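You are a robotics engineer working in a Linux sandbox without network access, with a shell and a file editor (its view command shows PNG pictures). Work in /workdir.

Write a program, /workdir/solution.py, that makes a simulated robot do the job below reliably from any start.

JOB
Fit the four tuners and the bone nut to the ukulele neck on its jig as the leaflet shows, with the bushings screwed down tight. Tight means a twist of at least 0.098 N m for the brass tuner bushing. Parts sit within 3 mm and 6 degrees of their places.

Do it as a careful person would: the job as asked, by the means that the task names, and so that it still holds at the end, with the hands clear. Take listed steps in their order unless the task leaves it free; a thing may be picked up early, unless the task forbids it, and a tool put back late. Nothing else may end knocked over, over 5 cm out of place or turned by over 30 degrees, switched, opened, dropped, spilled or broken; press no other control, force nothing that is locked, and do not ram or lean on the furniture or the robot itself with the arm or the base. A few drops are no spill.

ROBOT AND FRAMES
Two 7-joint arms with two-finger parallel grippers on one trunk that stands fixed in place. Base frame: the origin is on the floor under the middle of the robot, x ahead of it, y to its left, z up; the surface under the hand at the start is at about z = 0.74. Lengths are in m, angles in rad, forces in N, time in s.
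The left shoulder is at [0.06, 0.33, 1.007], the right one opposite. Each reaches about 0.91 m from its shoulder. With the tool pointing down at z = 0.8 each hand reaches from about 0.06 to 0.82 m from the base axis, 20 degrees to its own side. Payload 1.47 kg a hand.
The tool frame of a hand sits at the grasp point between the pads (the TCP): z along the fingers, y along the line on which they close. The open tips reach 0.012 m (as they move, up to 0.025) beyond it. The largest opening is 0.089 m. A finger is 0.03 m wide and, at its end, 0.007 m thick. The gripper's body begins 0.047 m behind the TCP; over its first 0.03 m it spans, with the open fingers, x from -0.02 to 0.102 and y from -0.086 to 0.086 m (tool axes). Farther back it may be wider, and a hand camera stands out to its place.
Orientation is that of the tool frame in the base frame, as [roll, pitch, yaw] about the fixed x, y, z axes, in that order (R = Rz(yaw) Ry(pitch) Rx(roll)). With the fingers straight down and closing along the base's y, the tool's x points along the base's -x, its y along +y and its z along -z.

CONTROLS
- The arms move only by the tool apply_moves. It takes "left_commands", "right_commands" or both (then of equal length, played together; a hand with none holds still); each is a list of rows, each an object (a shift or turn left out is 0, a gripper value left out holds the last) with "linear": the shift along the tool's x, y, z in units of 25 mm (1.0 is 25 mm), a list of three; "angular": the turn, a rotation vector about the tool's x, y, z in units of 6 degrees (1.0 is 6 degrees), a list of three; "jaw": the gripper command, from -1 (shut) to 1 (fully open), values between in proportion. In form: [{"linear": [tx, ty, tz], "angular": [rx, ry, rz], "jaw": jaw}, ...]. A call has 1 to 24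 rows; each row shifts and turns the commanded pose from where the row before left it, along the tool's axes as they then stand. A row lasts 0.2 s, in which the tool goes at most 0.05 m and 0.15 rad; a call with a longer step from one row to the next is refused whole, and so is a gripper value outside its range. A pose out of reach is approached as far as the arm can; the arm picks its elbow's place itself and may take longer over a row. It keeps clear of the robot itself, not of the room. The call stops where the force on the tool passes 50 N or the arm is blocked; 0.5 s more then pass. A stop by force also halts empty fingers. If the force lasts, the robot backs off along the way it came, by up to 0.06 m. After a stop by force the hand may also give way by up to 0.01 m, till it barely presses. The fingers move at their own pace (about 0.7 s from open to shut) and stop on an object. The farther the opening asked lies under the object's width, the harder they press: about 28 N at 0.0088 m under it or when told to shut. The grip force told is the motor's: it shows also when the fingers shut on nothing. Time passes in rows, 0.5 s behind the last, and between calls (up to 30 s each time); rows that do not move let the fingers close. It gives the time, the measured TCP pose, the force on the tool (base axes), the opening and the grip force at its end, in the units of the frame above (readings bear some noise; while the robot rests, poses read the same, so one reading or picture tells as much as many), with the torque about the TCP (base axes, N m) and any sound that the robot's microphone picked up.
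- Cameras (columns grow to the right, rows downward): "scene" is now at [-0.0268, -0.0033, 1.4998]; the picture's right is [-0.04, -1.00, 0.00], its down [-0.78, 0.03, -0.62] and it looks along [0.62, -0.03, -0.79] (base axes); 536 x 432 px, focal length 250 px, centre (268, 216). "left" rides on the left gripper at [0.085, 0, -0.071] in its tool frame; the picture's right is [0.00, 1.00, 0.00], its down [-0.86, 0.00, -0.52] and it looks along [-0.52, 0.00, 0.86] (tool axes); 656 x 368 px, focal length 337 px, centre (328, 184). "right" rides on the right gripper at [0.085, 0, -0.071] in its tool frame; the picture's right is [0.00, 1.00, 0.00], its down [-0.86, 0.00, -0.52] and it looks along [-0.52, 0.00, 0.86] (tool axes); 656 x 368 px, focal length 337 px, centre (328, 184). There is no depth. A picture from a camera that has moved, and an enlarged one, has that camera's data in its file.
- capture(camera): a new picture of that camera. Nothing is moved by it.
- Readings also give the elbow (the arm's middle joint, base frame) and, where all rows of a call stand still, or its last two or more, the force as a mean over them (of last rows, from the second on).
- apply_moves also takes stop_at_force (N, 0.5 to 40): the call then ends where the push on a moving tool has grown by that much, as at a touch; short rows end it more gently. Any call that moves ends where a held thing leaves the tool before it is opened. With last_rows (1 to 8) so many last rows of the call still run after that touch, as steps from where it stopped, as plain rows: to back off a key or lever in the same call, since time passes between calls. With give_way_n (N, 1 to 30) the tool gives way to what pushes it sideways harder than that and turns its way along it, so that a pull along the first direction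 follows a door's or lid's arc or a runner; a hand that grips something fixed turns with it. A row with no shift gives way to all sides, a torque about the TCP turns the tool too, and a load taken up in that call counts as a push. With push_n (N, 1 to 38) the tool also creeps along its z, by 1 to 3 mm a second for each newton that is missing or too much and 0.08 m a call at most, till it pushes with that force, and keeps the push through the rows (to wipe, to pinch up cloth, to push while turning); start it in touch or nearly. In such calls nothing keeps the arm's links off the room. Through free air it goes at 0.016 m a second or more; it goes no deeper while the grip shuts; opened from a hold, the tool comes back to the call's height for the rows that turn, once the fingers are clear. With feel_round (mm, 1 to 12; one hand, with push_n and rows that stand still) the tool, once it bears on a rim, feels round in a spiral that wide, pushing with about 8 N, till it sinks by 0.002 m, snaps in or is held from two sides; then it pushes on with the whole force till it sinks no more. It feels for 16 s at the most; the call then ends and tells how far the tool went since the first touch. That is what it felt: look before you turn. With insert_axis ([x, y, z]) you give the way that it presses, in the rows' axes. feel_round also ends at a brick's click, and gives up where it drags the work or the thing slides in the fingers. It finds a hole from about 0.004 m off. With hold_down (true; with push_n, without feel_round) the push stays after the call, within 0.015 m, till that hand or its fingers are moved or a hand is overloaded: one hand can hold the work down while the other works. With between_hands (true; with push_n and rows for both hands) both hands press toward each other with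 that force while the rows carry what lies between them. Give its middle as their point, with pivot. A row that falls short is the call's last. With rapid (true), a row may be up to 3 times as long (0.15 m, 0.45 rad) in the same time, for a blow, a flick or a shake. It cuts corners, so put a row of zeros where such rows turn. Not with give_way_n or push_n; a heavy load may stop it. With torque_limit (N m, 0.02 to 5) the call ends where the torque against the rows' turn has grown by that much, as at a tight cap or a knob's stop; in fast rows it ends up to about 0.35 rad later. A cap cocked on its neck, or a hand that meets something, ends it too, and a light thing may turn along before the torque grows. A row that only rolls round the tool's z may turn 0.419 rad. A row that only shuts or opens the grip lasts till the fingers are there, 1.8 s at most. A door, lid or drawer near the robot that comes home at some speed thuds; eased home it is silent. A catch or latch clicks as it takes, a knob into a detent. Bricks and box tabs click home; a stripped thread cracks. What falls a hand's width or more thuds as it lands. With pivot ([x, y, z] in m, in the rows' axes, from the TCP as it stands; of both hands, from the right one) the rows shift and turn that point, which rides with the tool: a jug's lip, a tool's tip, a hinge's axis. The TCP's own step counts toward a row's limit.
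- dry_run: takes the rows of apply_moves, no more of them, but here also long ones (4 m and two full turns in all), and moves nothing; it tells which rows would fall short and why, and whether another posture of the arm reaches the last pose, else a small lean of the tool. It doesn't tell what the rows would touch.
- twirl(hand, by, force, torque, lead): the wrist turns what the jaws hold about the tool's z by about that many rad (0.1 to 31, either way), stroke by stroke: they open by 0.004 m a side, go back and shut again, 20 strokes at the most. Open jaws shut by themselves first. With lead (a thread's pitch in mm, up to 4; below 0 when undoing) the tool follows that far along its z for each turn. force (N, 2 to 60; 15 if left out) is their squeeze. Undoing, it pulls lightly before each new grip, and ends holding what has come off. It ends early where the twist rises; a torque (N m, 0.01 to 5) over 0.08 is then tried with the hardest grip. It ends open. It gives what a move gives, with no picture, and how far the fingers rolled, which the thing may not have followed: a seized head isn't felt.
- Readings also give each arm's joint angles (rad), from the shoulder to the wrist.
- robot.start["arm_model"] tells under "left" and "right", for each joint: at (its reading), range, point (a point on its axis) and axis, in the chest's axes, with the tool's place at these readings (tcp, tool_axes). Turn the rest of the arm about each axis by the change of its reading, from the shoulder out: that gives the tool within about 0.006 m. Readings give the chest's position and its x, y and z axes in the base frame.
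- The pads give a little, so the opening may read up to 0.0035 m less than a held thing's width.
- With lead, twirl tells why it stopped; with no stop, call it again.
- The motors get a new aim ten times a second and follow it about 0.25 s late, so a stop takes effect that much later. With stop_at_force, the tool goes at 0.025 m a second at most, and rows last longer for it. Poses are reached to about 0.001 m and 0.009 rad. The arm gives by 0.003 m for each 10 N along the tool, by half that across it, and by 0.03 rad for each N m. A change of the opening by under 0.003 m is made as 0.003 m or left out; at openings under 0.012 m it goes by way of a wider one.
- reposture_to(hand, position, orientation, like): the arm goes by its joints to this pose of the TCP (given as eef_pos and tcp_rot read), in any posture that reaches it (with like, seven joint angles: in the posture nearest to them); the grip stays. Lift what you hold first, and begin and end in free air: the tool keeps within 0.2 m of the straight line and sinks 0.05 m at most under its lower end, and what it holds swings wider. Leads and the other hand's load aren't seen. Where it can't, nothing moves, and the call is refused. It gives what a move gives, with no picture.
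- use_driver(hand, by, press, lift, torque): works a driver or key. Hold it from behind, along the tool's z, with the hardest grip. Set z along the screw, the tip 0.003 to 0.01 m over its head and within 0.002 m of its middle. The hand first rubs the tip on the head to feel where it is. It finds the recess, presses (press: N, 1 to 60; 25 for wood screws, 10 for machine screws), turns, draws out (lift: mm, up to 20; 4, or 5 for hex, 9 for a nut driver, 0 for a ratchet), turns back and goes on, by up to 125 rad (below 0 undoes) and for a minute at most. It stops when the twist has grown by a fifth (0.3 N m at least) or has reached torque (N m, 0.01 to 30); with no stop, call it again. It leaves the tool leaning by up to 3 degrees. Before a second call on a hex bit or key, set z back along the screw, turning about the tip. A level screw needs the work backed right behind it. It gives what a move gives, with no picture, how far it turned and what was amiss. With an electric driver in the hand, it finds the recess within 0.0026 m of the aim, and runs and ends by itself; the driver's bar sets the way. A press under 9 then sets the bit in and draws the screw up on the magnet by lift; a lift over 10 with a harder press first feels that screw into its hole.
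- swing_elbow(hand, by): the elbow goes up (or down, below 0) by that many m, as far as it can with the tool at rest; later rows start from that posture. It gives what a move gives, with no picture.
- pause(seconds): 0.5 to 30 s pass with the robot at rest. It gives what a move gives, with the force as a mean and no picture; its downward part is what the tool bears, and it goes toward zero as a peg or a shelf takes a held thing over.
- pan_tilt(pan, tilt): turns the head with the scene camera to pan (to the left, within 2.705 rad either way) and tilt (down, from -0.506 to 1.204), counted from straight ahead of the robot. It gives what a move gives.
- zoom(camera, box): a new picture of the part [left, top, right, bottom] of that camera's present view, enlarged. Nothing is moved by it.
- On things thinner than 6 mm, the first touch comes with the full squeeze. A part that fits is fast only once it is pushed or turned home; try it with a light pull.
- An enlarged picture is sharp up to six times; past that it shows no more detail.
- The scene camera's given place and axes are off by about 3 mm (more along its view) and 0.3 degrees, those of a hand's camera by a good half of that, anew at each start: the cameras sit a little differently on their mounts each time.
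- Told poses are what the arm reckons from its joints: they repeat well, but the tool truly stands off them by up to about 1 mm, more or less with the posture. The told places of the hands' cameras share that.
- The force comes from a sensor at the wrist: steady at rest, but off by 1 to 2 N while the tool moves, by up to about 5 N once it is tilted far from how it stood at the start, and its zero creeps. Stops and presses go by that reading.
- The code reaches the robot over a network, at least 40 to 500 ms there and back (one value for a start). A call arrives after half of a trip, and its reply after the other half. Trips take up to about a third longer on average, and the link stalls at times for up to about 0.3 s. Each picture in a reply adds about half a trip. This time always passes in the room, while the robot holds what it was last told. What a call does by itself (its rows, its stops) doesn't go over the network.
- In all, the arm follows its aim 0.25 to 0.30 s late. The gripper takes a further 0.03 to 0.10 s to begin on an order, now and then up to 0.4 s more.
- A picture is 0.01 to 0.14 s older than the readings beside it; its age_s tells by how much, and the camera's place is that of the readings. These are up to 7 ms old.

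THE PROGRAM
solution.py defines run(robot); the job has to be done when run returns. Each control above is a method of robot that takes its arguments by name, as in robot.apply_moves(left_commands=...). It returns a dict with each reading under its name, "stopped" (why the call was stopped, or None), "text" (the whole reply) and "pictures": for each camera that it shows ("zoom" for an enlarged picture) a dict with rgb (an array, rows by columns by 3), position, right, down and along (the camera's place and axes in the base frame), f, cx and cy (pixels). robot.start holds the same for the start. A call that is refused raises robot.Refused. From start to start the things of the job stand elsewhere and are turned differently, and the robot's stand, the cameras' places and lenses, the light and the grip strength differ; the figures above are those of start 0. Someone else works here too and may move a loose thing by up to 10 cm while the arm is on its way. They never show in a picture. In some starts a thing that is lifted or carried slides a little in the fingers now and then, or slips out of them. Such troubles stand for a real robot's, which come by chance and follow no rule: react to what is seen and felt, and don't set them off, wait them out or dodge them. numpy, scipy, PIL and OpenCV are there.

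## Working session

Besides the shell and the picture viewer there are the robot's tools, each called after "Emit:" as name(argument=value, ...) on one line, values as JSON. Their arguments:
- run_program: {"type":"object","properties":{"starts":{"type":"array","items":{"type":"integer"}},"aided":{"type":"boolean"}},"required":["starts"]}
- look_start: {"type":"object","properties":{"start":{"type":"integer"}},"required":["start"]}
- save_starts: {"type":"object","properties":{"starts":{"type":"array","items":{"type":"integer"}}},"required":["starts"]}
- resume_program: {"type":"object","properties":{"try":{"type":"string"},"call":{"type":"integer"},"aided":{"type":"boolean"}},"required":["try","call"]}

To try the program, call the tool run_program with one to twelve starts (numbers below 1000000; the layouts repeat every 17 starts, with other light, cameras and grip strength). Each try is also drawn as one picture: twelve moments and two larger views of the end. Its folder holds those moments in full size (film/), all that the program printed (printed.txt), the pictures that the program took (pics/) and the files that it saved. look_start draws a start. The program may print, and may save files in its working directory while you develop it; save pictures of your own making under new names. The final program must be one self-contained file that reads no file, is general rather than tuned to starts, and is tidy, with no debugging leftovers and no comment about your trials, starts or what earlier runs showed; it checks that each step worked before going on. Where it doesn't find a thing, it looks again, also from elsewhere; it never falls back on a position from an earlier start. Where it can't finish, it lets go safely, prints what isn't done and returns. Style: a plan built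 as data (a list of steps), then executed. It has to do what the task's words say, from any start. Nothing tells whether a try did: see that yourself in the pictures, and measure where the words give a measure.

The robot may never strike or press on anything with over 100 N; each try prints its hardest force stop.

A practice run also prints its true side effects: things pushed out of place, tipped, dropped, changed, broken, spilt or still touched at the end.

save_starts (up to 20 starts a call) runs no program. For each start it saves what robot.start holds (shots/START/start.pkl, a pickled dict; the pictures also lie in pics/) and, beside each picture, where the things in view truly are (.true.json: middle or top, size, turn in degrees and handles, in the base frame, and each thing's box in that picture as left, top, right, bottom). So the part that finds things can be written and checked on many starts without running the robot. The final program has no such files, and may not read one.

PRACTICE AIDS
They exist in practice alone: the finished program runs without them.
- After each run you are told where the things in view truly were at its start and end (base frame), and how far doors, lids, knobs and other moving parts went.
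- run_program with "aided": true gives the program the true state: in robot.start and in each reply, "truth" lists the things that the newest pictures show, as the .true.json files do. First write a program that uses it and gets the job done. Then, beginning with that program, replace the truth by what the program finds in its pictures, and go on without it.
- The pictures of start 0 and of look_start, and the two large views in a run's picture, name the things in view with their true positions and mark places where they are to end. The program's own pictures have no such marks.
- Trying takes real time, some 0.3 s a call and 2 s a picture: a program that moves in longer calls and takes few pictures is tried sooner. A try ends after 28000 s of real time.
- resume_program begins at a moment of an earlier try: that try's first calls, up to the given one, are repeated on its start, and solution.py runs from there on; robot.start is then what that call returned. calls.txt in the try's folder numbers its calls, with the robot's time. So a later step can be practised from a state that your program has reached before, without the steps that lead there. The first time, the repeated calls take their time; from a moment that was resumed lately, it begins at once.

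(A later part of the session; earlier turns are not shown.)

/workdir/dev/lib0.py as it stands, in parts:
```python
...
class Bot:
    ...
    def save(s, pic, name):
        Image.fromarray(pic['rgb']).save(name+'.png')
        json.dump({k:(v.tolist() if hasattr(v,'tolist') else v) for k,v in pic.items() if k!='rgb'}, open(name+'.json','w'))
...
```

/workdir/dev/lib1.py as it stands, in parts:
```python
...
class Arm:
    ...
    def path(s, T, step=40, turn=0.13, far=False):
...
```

View /workdir/dev/final_025_ends.png

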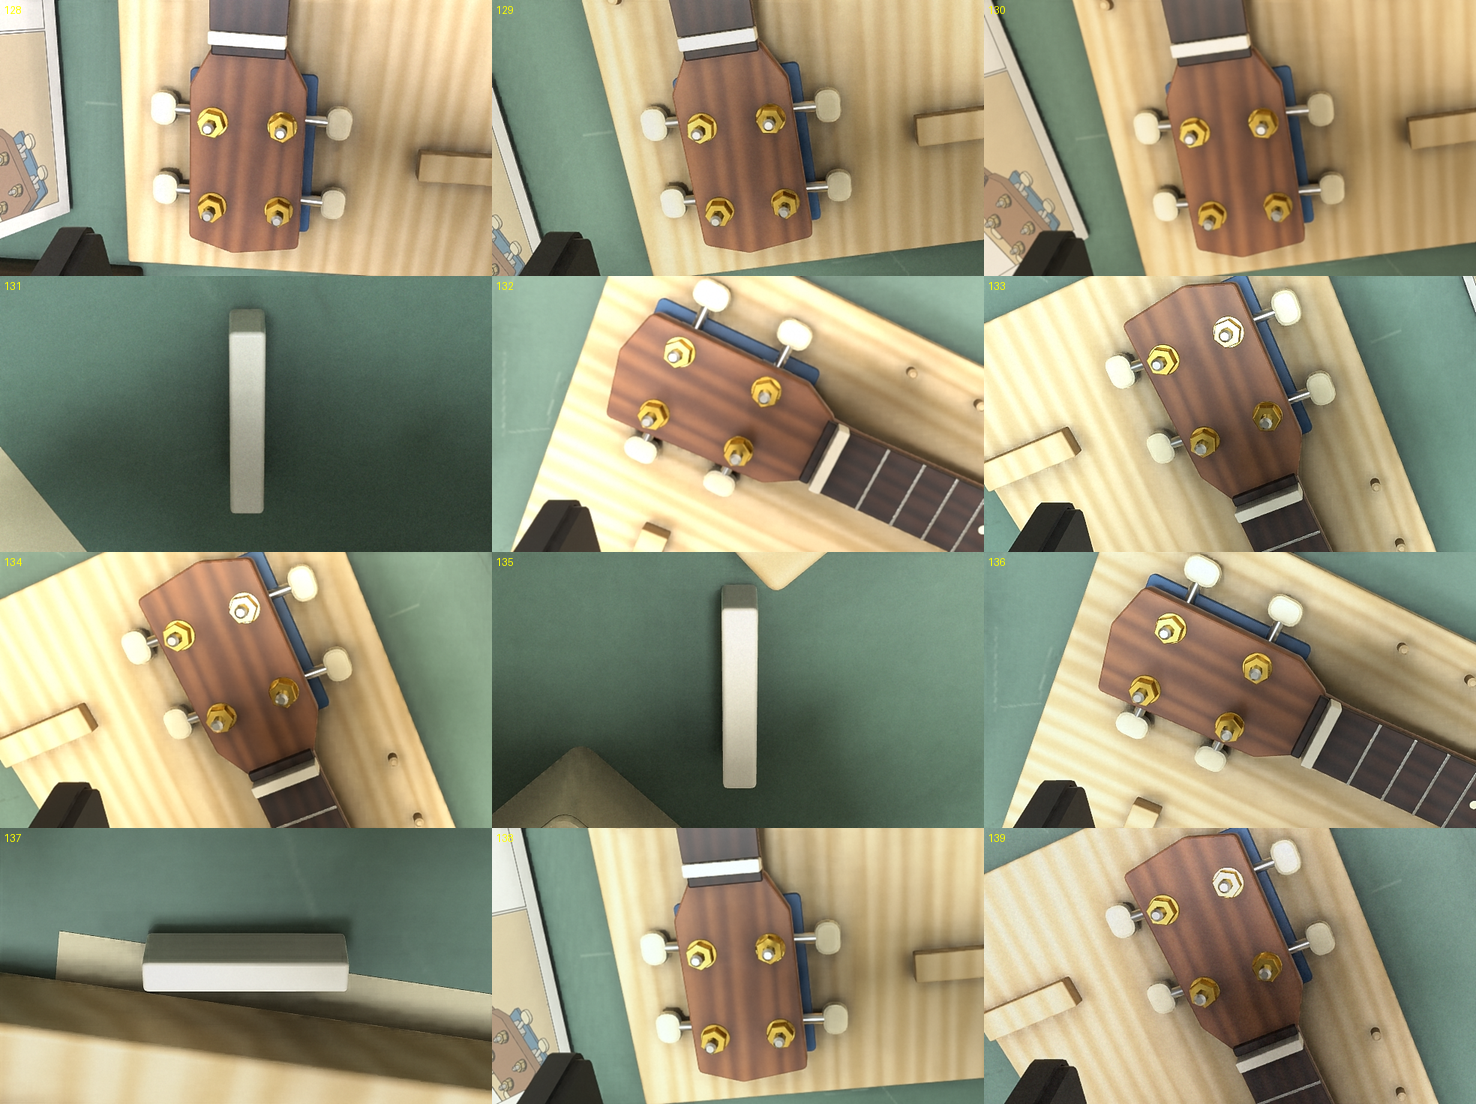

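```bash
cd /workdir && for s in 131 135 137 128; do echo "== $s: $(ls runs/025_start$s/pics/*.png | wc -l) pics"; ls runs/025_start$s/pics/*.png | xargs -n1 basename | sort -V | tail -3 | tr '\n' ' '; echo; ls runs/025_start$s/pics/*.png | xargs -n1 basename | sort | tail -2| tr '\n' ' '; echo; echo "zoom calls: $(grep -c zoom runs/025_start$s/calls.txt)"; done; ls runs/024_start116; cat dev/dbg.py | head -60
```

```text
== 131: 122 pics
1037_zoom.png 1040_zoom.png 1043_zoom.png 
989_zoom.png 992_zoom.png 
zoom calls: 119
== 135: 158 pics
1049_zoom.png 1052_zoom.png 1055_zoom.png 
994_zoom.png 999_zoom.png 
zoom calls: 155
== 137: 150 pics
1076_zoom.png 1079_zoom.png 1082_zoom.png 
995_zoom.png 998_zoom.png 
zoom calls: 147
== 128: 113 pics
892_zoom.png 895_zoom.png 898_zoom.png 
895_zoom.png 898_zoom.png 
zoom calls: 110
calls.txt
film
film.png
log.txt
p001.json
p001.png
p002.json
p002.png
p003.json
p003.png
p004.json
p004.png
p005.json
p005.png
p006.json
p006.png
p007.json
p007.png
p008.json
p008.png
p009.json
p009.png
p010.json
p010.png
p011.json
p011.png
p012.json
p012.png
p013.json
p013.png
p014.json
p014.png
p015.json
p015.png
p016.json
p016.png
p017.json
p017.png
p018.json
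p018.png
p019.json
p019.png
p020.json
p020.png
p021.json
p021.png
p022.json
p022.png
p023.json
p023.png
p024.json
p024.png
p025.json
p025.png
p026.json
p026.png
p027.json
p027.png
p028.json
p028.png
p029.json
p029.png
p030.json
p030.png
p031.json
p031.png
p032.json
p032.png
p033.json
p033.png
p034.json
p034.png
p035.json
p035.png
p036.json
p036.png
p037.json
p037.png
p038.json
p038.png
p039.json
p039.png
p040.json
p040.png
p041.json
p041.png
p042.json
p042.png
p043.json
p043.png
p044.json
p044.png
p045.json
p045.png
p046.json
p046.png
p047.json
p047.png
p048.json
p048.png
p049.json
p049.png
p050.json
p050.png
p051.json
p051.png
p052.json
p052.png
p053.json
p053.png
p054.json
p054.png
p055.json
p055.png
p056.json
p056.png
p057.json
p057.png
p058.json
p058.png
p059.json
p059.png
p060.json
p060.png
p061.json
p061.png
p062.json
p062.png
p063.json
p063.png
p064.json
p064.png
p065.json
p065.png
p066.json
p066.png
p067.json
p067.png
p068.json
p068.png
p069.json
p069.png
p070.json
p070.png
p071.json
p071.png
p072.json
p072.png
p073.json
p073.png
p074.json
p074.png
p075.json
p075.png
p076.json
p076.png
p077.json
p077.png
p078.json
p078.png
p079.json
p079.png
p080.json
p080.png
p081.json
p081.png
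p082.json
p082.png
p083.json
p083.png
p084.json
p084.png
p085.json
p085.png
p086.json
p086.png
p087.json
p087.png
p088.json
p088.png
p089.json
p089.png
p090.json
p090.png
p091.json
p091.png
p092.json
p092.png
p093.json
p093.png
p094.json
p094.png
p095.json
p095.png
p096.json
p096.png
p097.json
p097.png
p098.json
p098.png
p099.json
p099.png
p100.json
p100.png
p101.json
p101.png
p102.json
p102.png
p103.json
p103.png
p104.json
p104.png
p105.json
p105.png
p106.json
p106.png
p107.json
p107.png
pics
printed.txt
solution.py
import json, sys, time
from PIL import Image
np.set_printoptions(suppress=True, precision=2, linewidth=170)
def six(T): return str(np.r_[T[:3, 3].round(1), (rotvec(T) / DEG).round(1)].tolist()).replace(' ', '')
def where(T): return f"{T[:3,3].round(1)} yaw {heading(T[:3,0])/DEG:.0f} tilt {tilt(T)/DEG:.0f}"
N = {'pic': 0, 'call': 0, 't0': time.time(), 'clock': 0}
LOG = open('log.txt', 'w', buffering=1)
def log(*a): print(*a, file=LOG)
_look, _call, _fit, _attempt, _take, _examine, _lower = Arm.look, Arm.call, fit, attempt, Bench.take, Bench.examine, Job.lower
def look(self, point, width, *a, **k):
    v = _look(self, point, width, *a, **k); N['pic'] += 1; N['call'] += 1
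    v.name = f"p{N['pic']:03d}"
    Image.fromarray(v.rgb).save(v.name + '.png', compress_level=1)
    json.dump(dict(pose=v.pose.tolist(), tool=self.pose.tolist(), f=v.focal, cx=v.centre[0] + .5, cy=v.centre[1] + .5, width=self.opening, side=self.side), open(v.name + '.json', 'w'))
    log('      pic', v.name)
    return v
def call(self, name, **k):
    r = _call(self, name, **k); N['call'] += 1; N['clock'] = r.get('clock')
    opts = {a: b for a, b in k.items() if 'commands' not in a and a not in ('like', 'position', 'orientation', 'seconds', 'hand')}
    e = self.pose[:3, 3] - self.aim[:3, 3]; ln, yw = lean_and_yaw(self.pose)
    log(f"{'   !' if r['stopped'] or opts else '      '}#{N['call']} {self.side[0]} {name[:5]} {opts or ''} at {self.pose[:3,3].round(1)} yaw {yw/DEG:.0f} lean {norm(ln)/DEG:.0f} e {e.round(1)} w {self.opening:.1f} F {self.read('force').round(1)} q{self.angles[[2,4,5]].round(1)}", r['stopped'] or '')
    if name == 'twirl' or 'feel_round' in opts: log('   !  ', {a: b for a, b in r.items() if not a.startswith(('left', 'right', 'chest', 'head', 'text', 'pict', 'truth', 'stopped'))}, self.read('torque'))
    for l in r['text'].splitlines():
        if any(w in l.lower() for w in ('sound', 'heard', 'crack', 'thud', 'click')): log('   ! sound', l[:150])
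    return r
def fit(sights, guess, *a, **k):
    m = _fit(sights, guess, *a, **k); f = sys._getframe(1)
    if f.f_code.co_name == 'fit_level': f = f.f_back
    name = f.f_code.co_name
    if name not in ('detect', '<genexpr>', '<listcomp>') and (name != 'register' or len(sights) > 3):
        log(f"    fit {name} {','.join(getattr(v, 'name', '') for v, _ in sights[:2])} {m.score:.2f} n{m.count} d{six(inv(guess) @ m.pose)} -> {where(m.pose)}")
    return m
import pickle
def keep(job):
    if job is not None and job.jig is not None and N.setdefault('kept', 0) < 8:
        N['kept'] += 1; log('  state', N['kept'])
        pickle.dump((job.jig, None if job.clutter is None else np.uint8(np.clip(job.clutter - TABLE, 0, 255)), [(t.kind.name, t.pose, t.fixed) for t in job.things]), open(f"state{N['kept']}.pkl", 'wb'))
def attempt(robot, name, action, *a):
    log(f"STEP {name} (real {time.time()-N['t0']:.0f}s, clock {N['clock']})")
    def act(*a):
        try: action(*a)
        except Exception as e: log('  TROUBLE', repr(e)); keep(a[0] if a else None); raise
    return _attempt(robot, name, act, *a)
def take(self, arm, thing, grasp):
    H = inv(grasp.pose) @ thing.pose; c = moved(H, grasp.grip.patch.mean(0))
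    log(f"  take {thing.kind.name} {where(thing.pose)} by {arm.side} cost {grasp.cost:.1f} w {grasp.grip.width} o {grasp.opening} lean {norm(lean_and_yaw(grasp.pose)[0])/DEG:.0f} off {c[0]:.0f} bite {fingertip(grasp.grip.width)-c[2]:.1f} then {grasp.sequel}")
    return _take(self, arm, thing, grasp)
def examine(self, thing, *a):
    before = thing.middle; r = _examine(self, thing, *a)
    log(f"  examine {thing.kind.name} {before.round()} -> {r} {thing.middle.round(1)} yaw {heading(thing.pose[:3,0])/DEG:.0f} tilt {tilt(thing.pose)/DEG:.0f}")
    return r
def lower(self, arm, goal, *a):
    r = _lower(self, arm, goal, *a); log(f"  lower {r:.1f} {six(inv(goal) @ arm.pose @ arm.load.held)}"); return r
_gauge, _detect = Job.gauge, detect
def gauge(self, *a):
    r = _gauge(self, *a); log(f"  gauge {r:.2f}"); return r
def detect(views, kind, *a):
    t = time.process_time(); r = _detect(views, kind, *a)
    log(f"    detect {kind.name} {time.process_time()-t:.1f}s", [round(m.score, 2) for m in r[:6]]); return r
Arm.look, Arm.call, Bench.take, Bench.examine, Job.lower, Job.gauge = look, call, take, examine, lower, gauge
```

```bash
cd /workdir && grep -h "twirl" runs/024_start*/log.txt | sed -E 's/.* q\[[^]]*\]//' | sed -E 's/[0-9.]+/N/g' | sort | uniq -c | sort -rn | head -8; grep -h -A1 "twirl" runs/024_start116/log.txt | grep -A1 "\] .*torque" | head -4 | cut -c1-420
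python3 - <<'E'
import glob,os
from PIL import Image, ImageDraw
W,H=492,276
sheet=Image.new('RGB',(3*W,H))
for i,s in enumerate((131,135,137)):
    f=max(glob.glob(f'runs/025_start{s}/pics/*zoom*.png'),key=lambda p:int(os.path.basename(p).split('_')[0]))
    im=Image.open(f).convert('RGB').resize((W,H),Image.LANCZOS); ImageDraw.Draw(im).text((4,4),f'{s} {os.path.basename(f)}',fill='red')
    sheet.paste(im,(i*W,0))
sheet.save('dev/final_025_ends3.png')
E
```

```text
    141  
     96  the twist at the wrist rose to the torque asked for
     41  it turns too hard, or the strokes slip, at about N N m
   !#468 l twirl {'by': 8.0, 'lead': 0.1, 'torque': 0.2} at [632.2  75.2 810. ] yaw 180 lean 0 e [0.3 0.  0.1] w 21.2 F [-0.1 -0.3 -0.2] q[1.9 1.1 1.3] the twist at the wrist rose to the torque asked for
   !   {'clock': 1003.6, 'fingers rolled': 1.798, 'strokes': 4} [ 0.04 -0.02  0.  ]
--
   !#471 l twirl {'by': 8.0, 'lead': 0.1, 'torque': 0.2} at [632.2  75.2 809.9] yaw 178 lean 0 e [ 0.1 -0.   0.1] w 19.1 F [-0.1 -0.2 -0.3] q[1.9 1.1 1.3] the twist at the wrist rose to the torque asked for
```

View /workdir/dev/final_025_ends3.png

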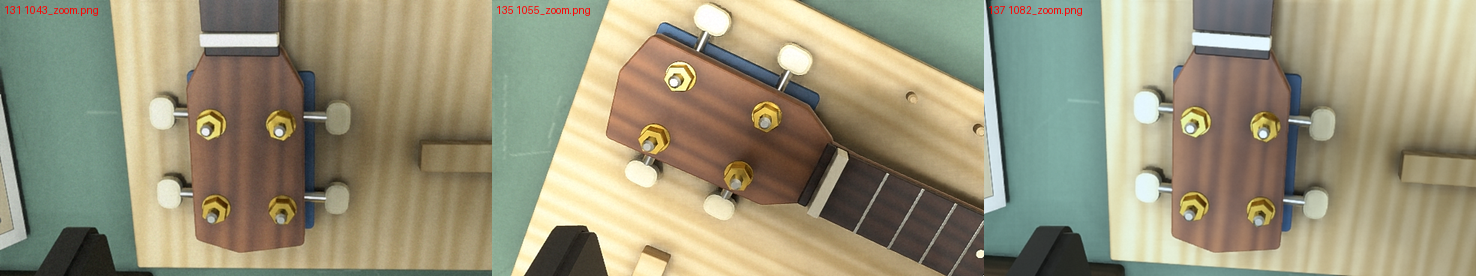

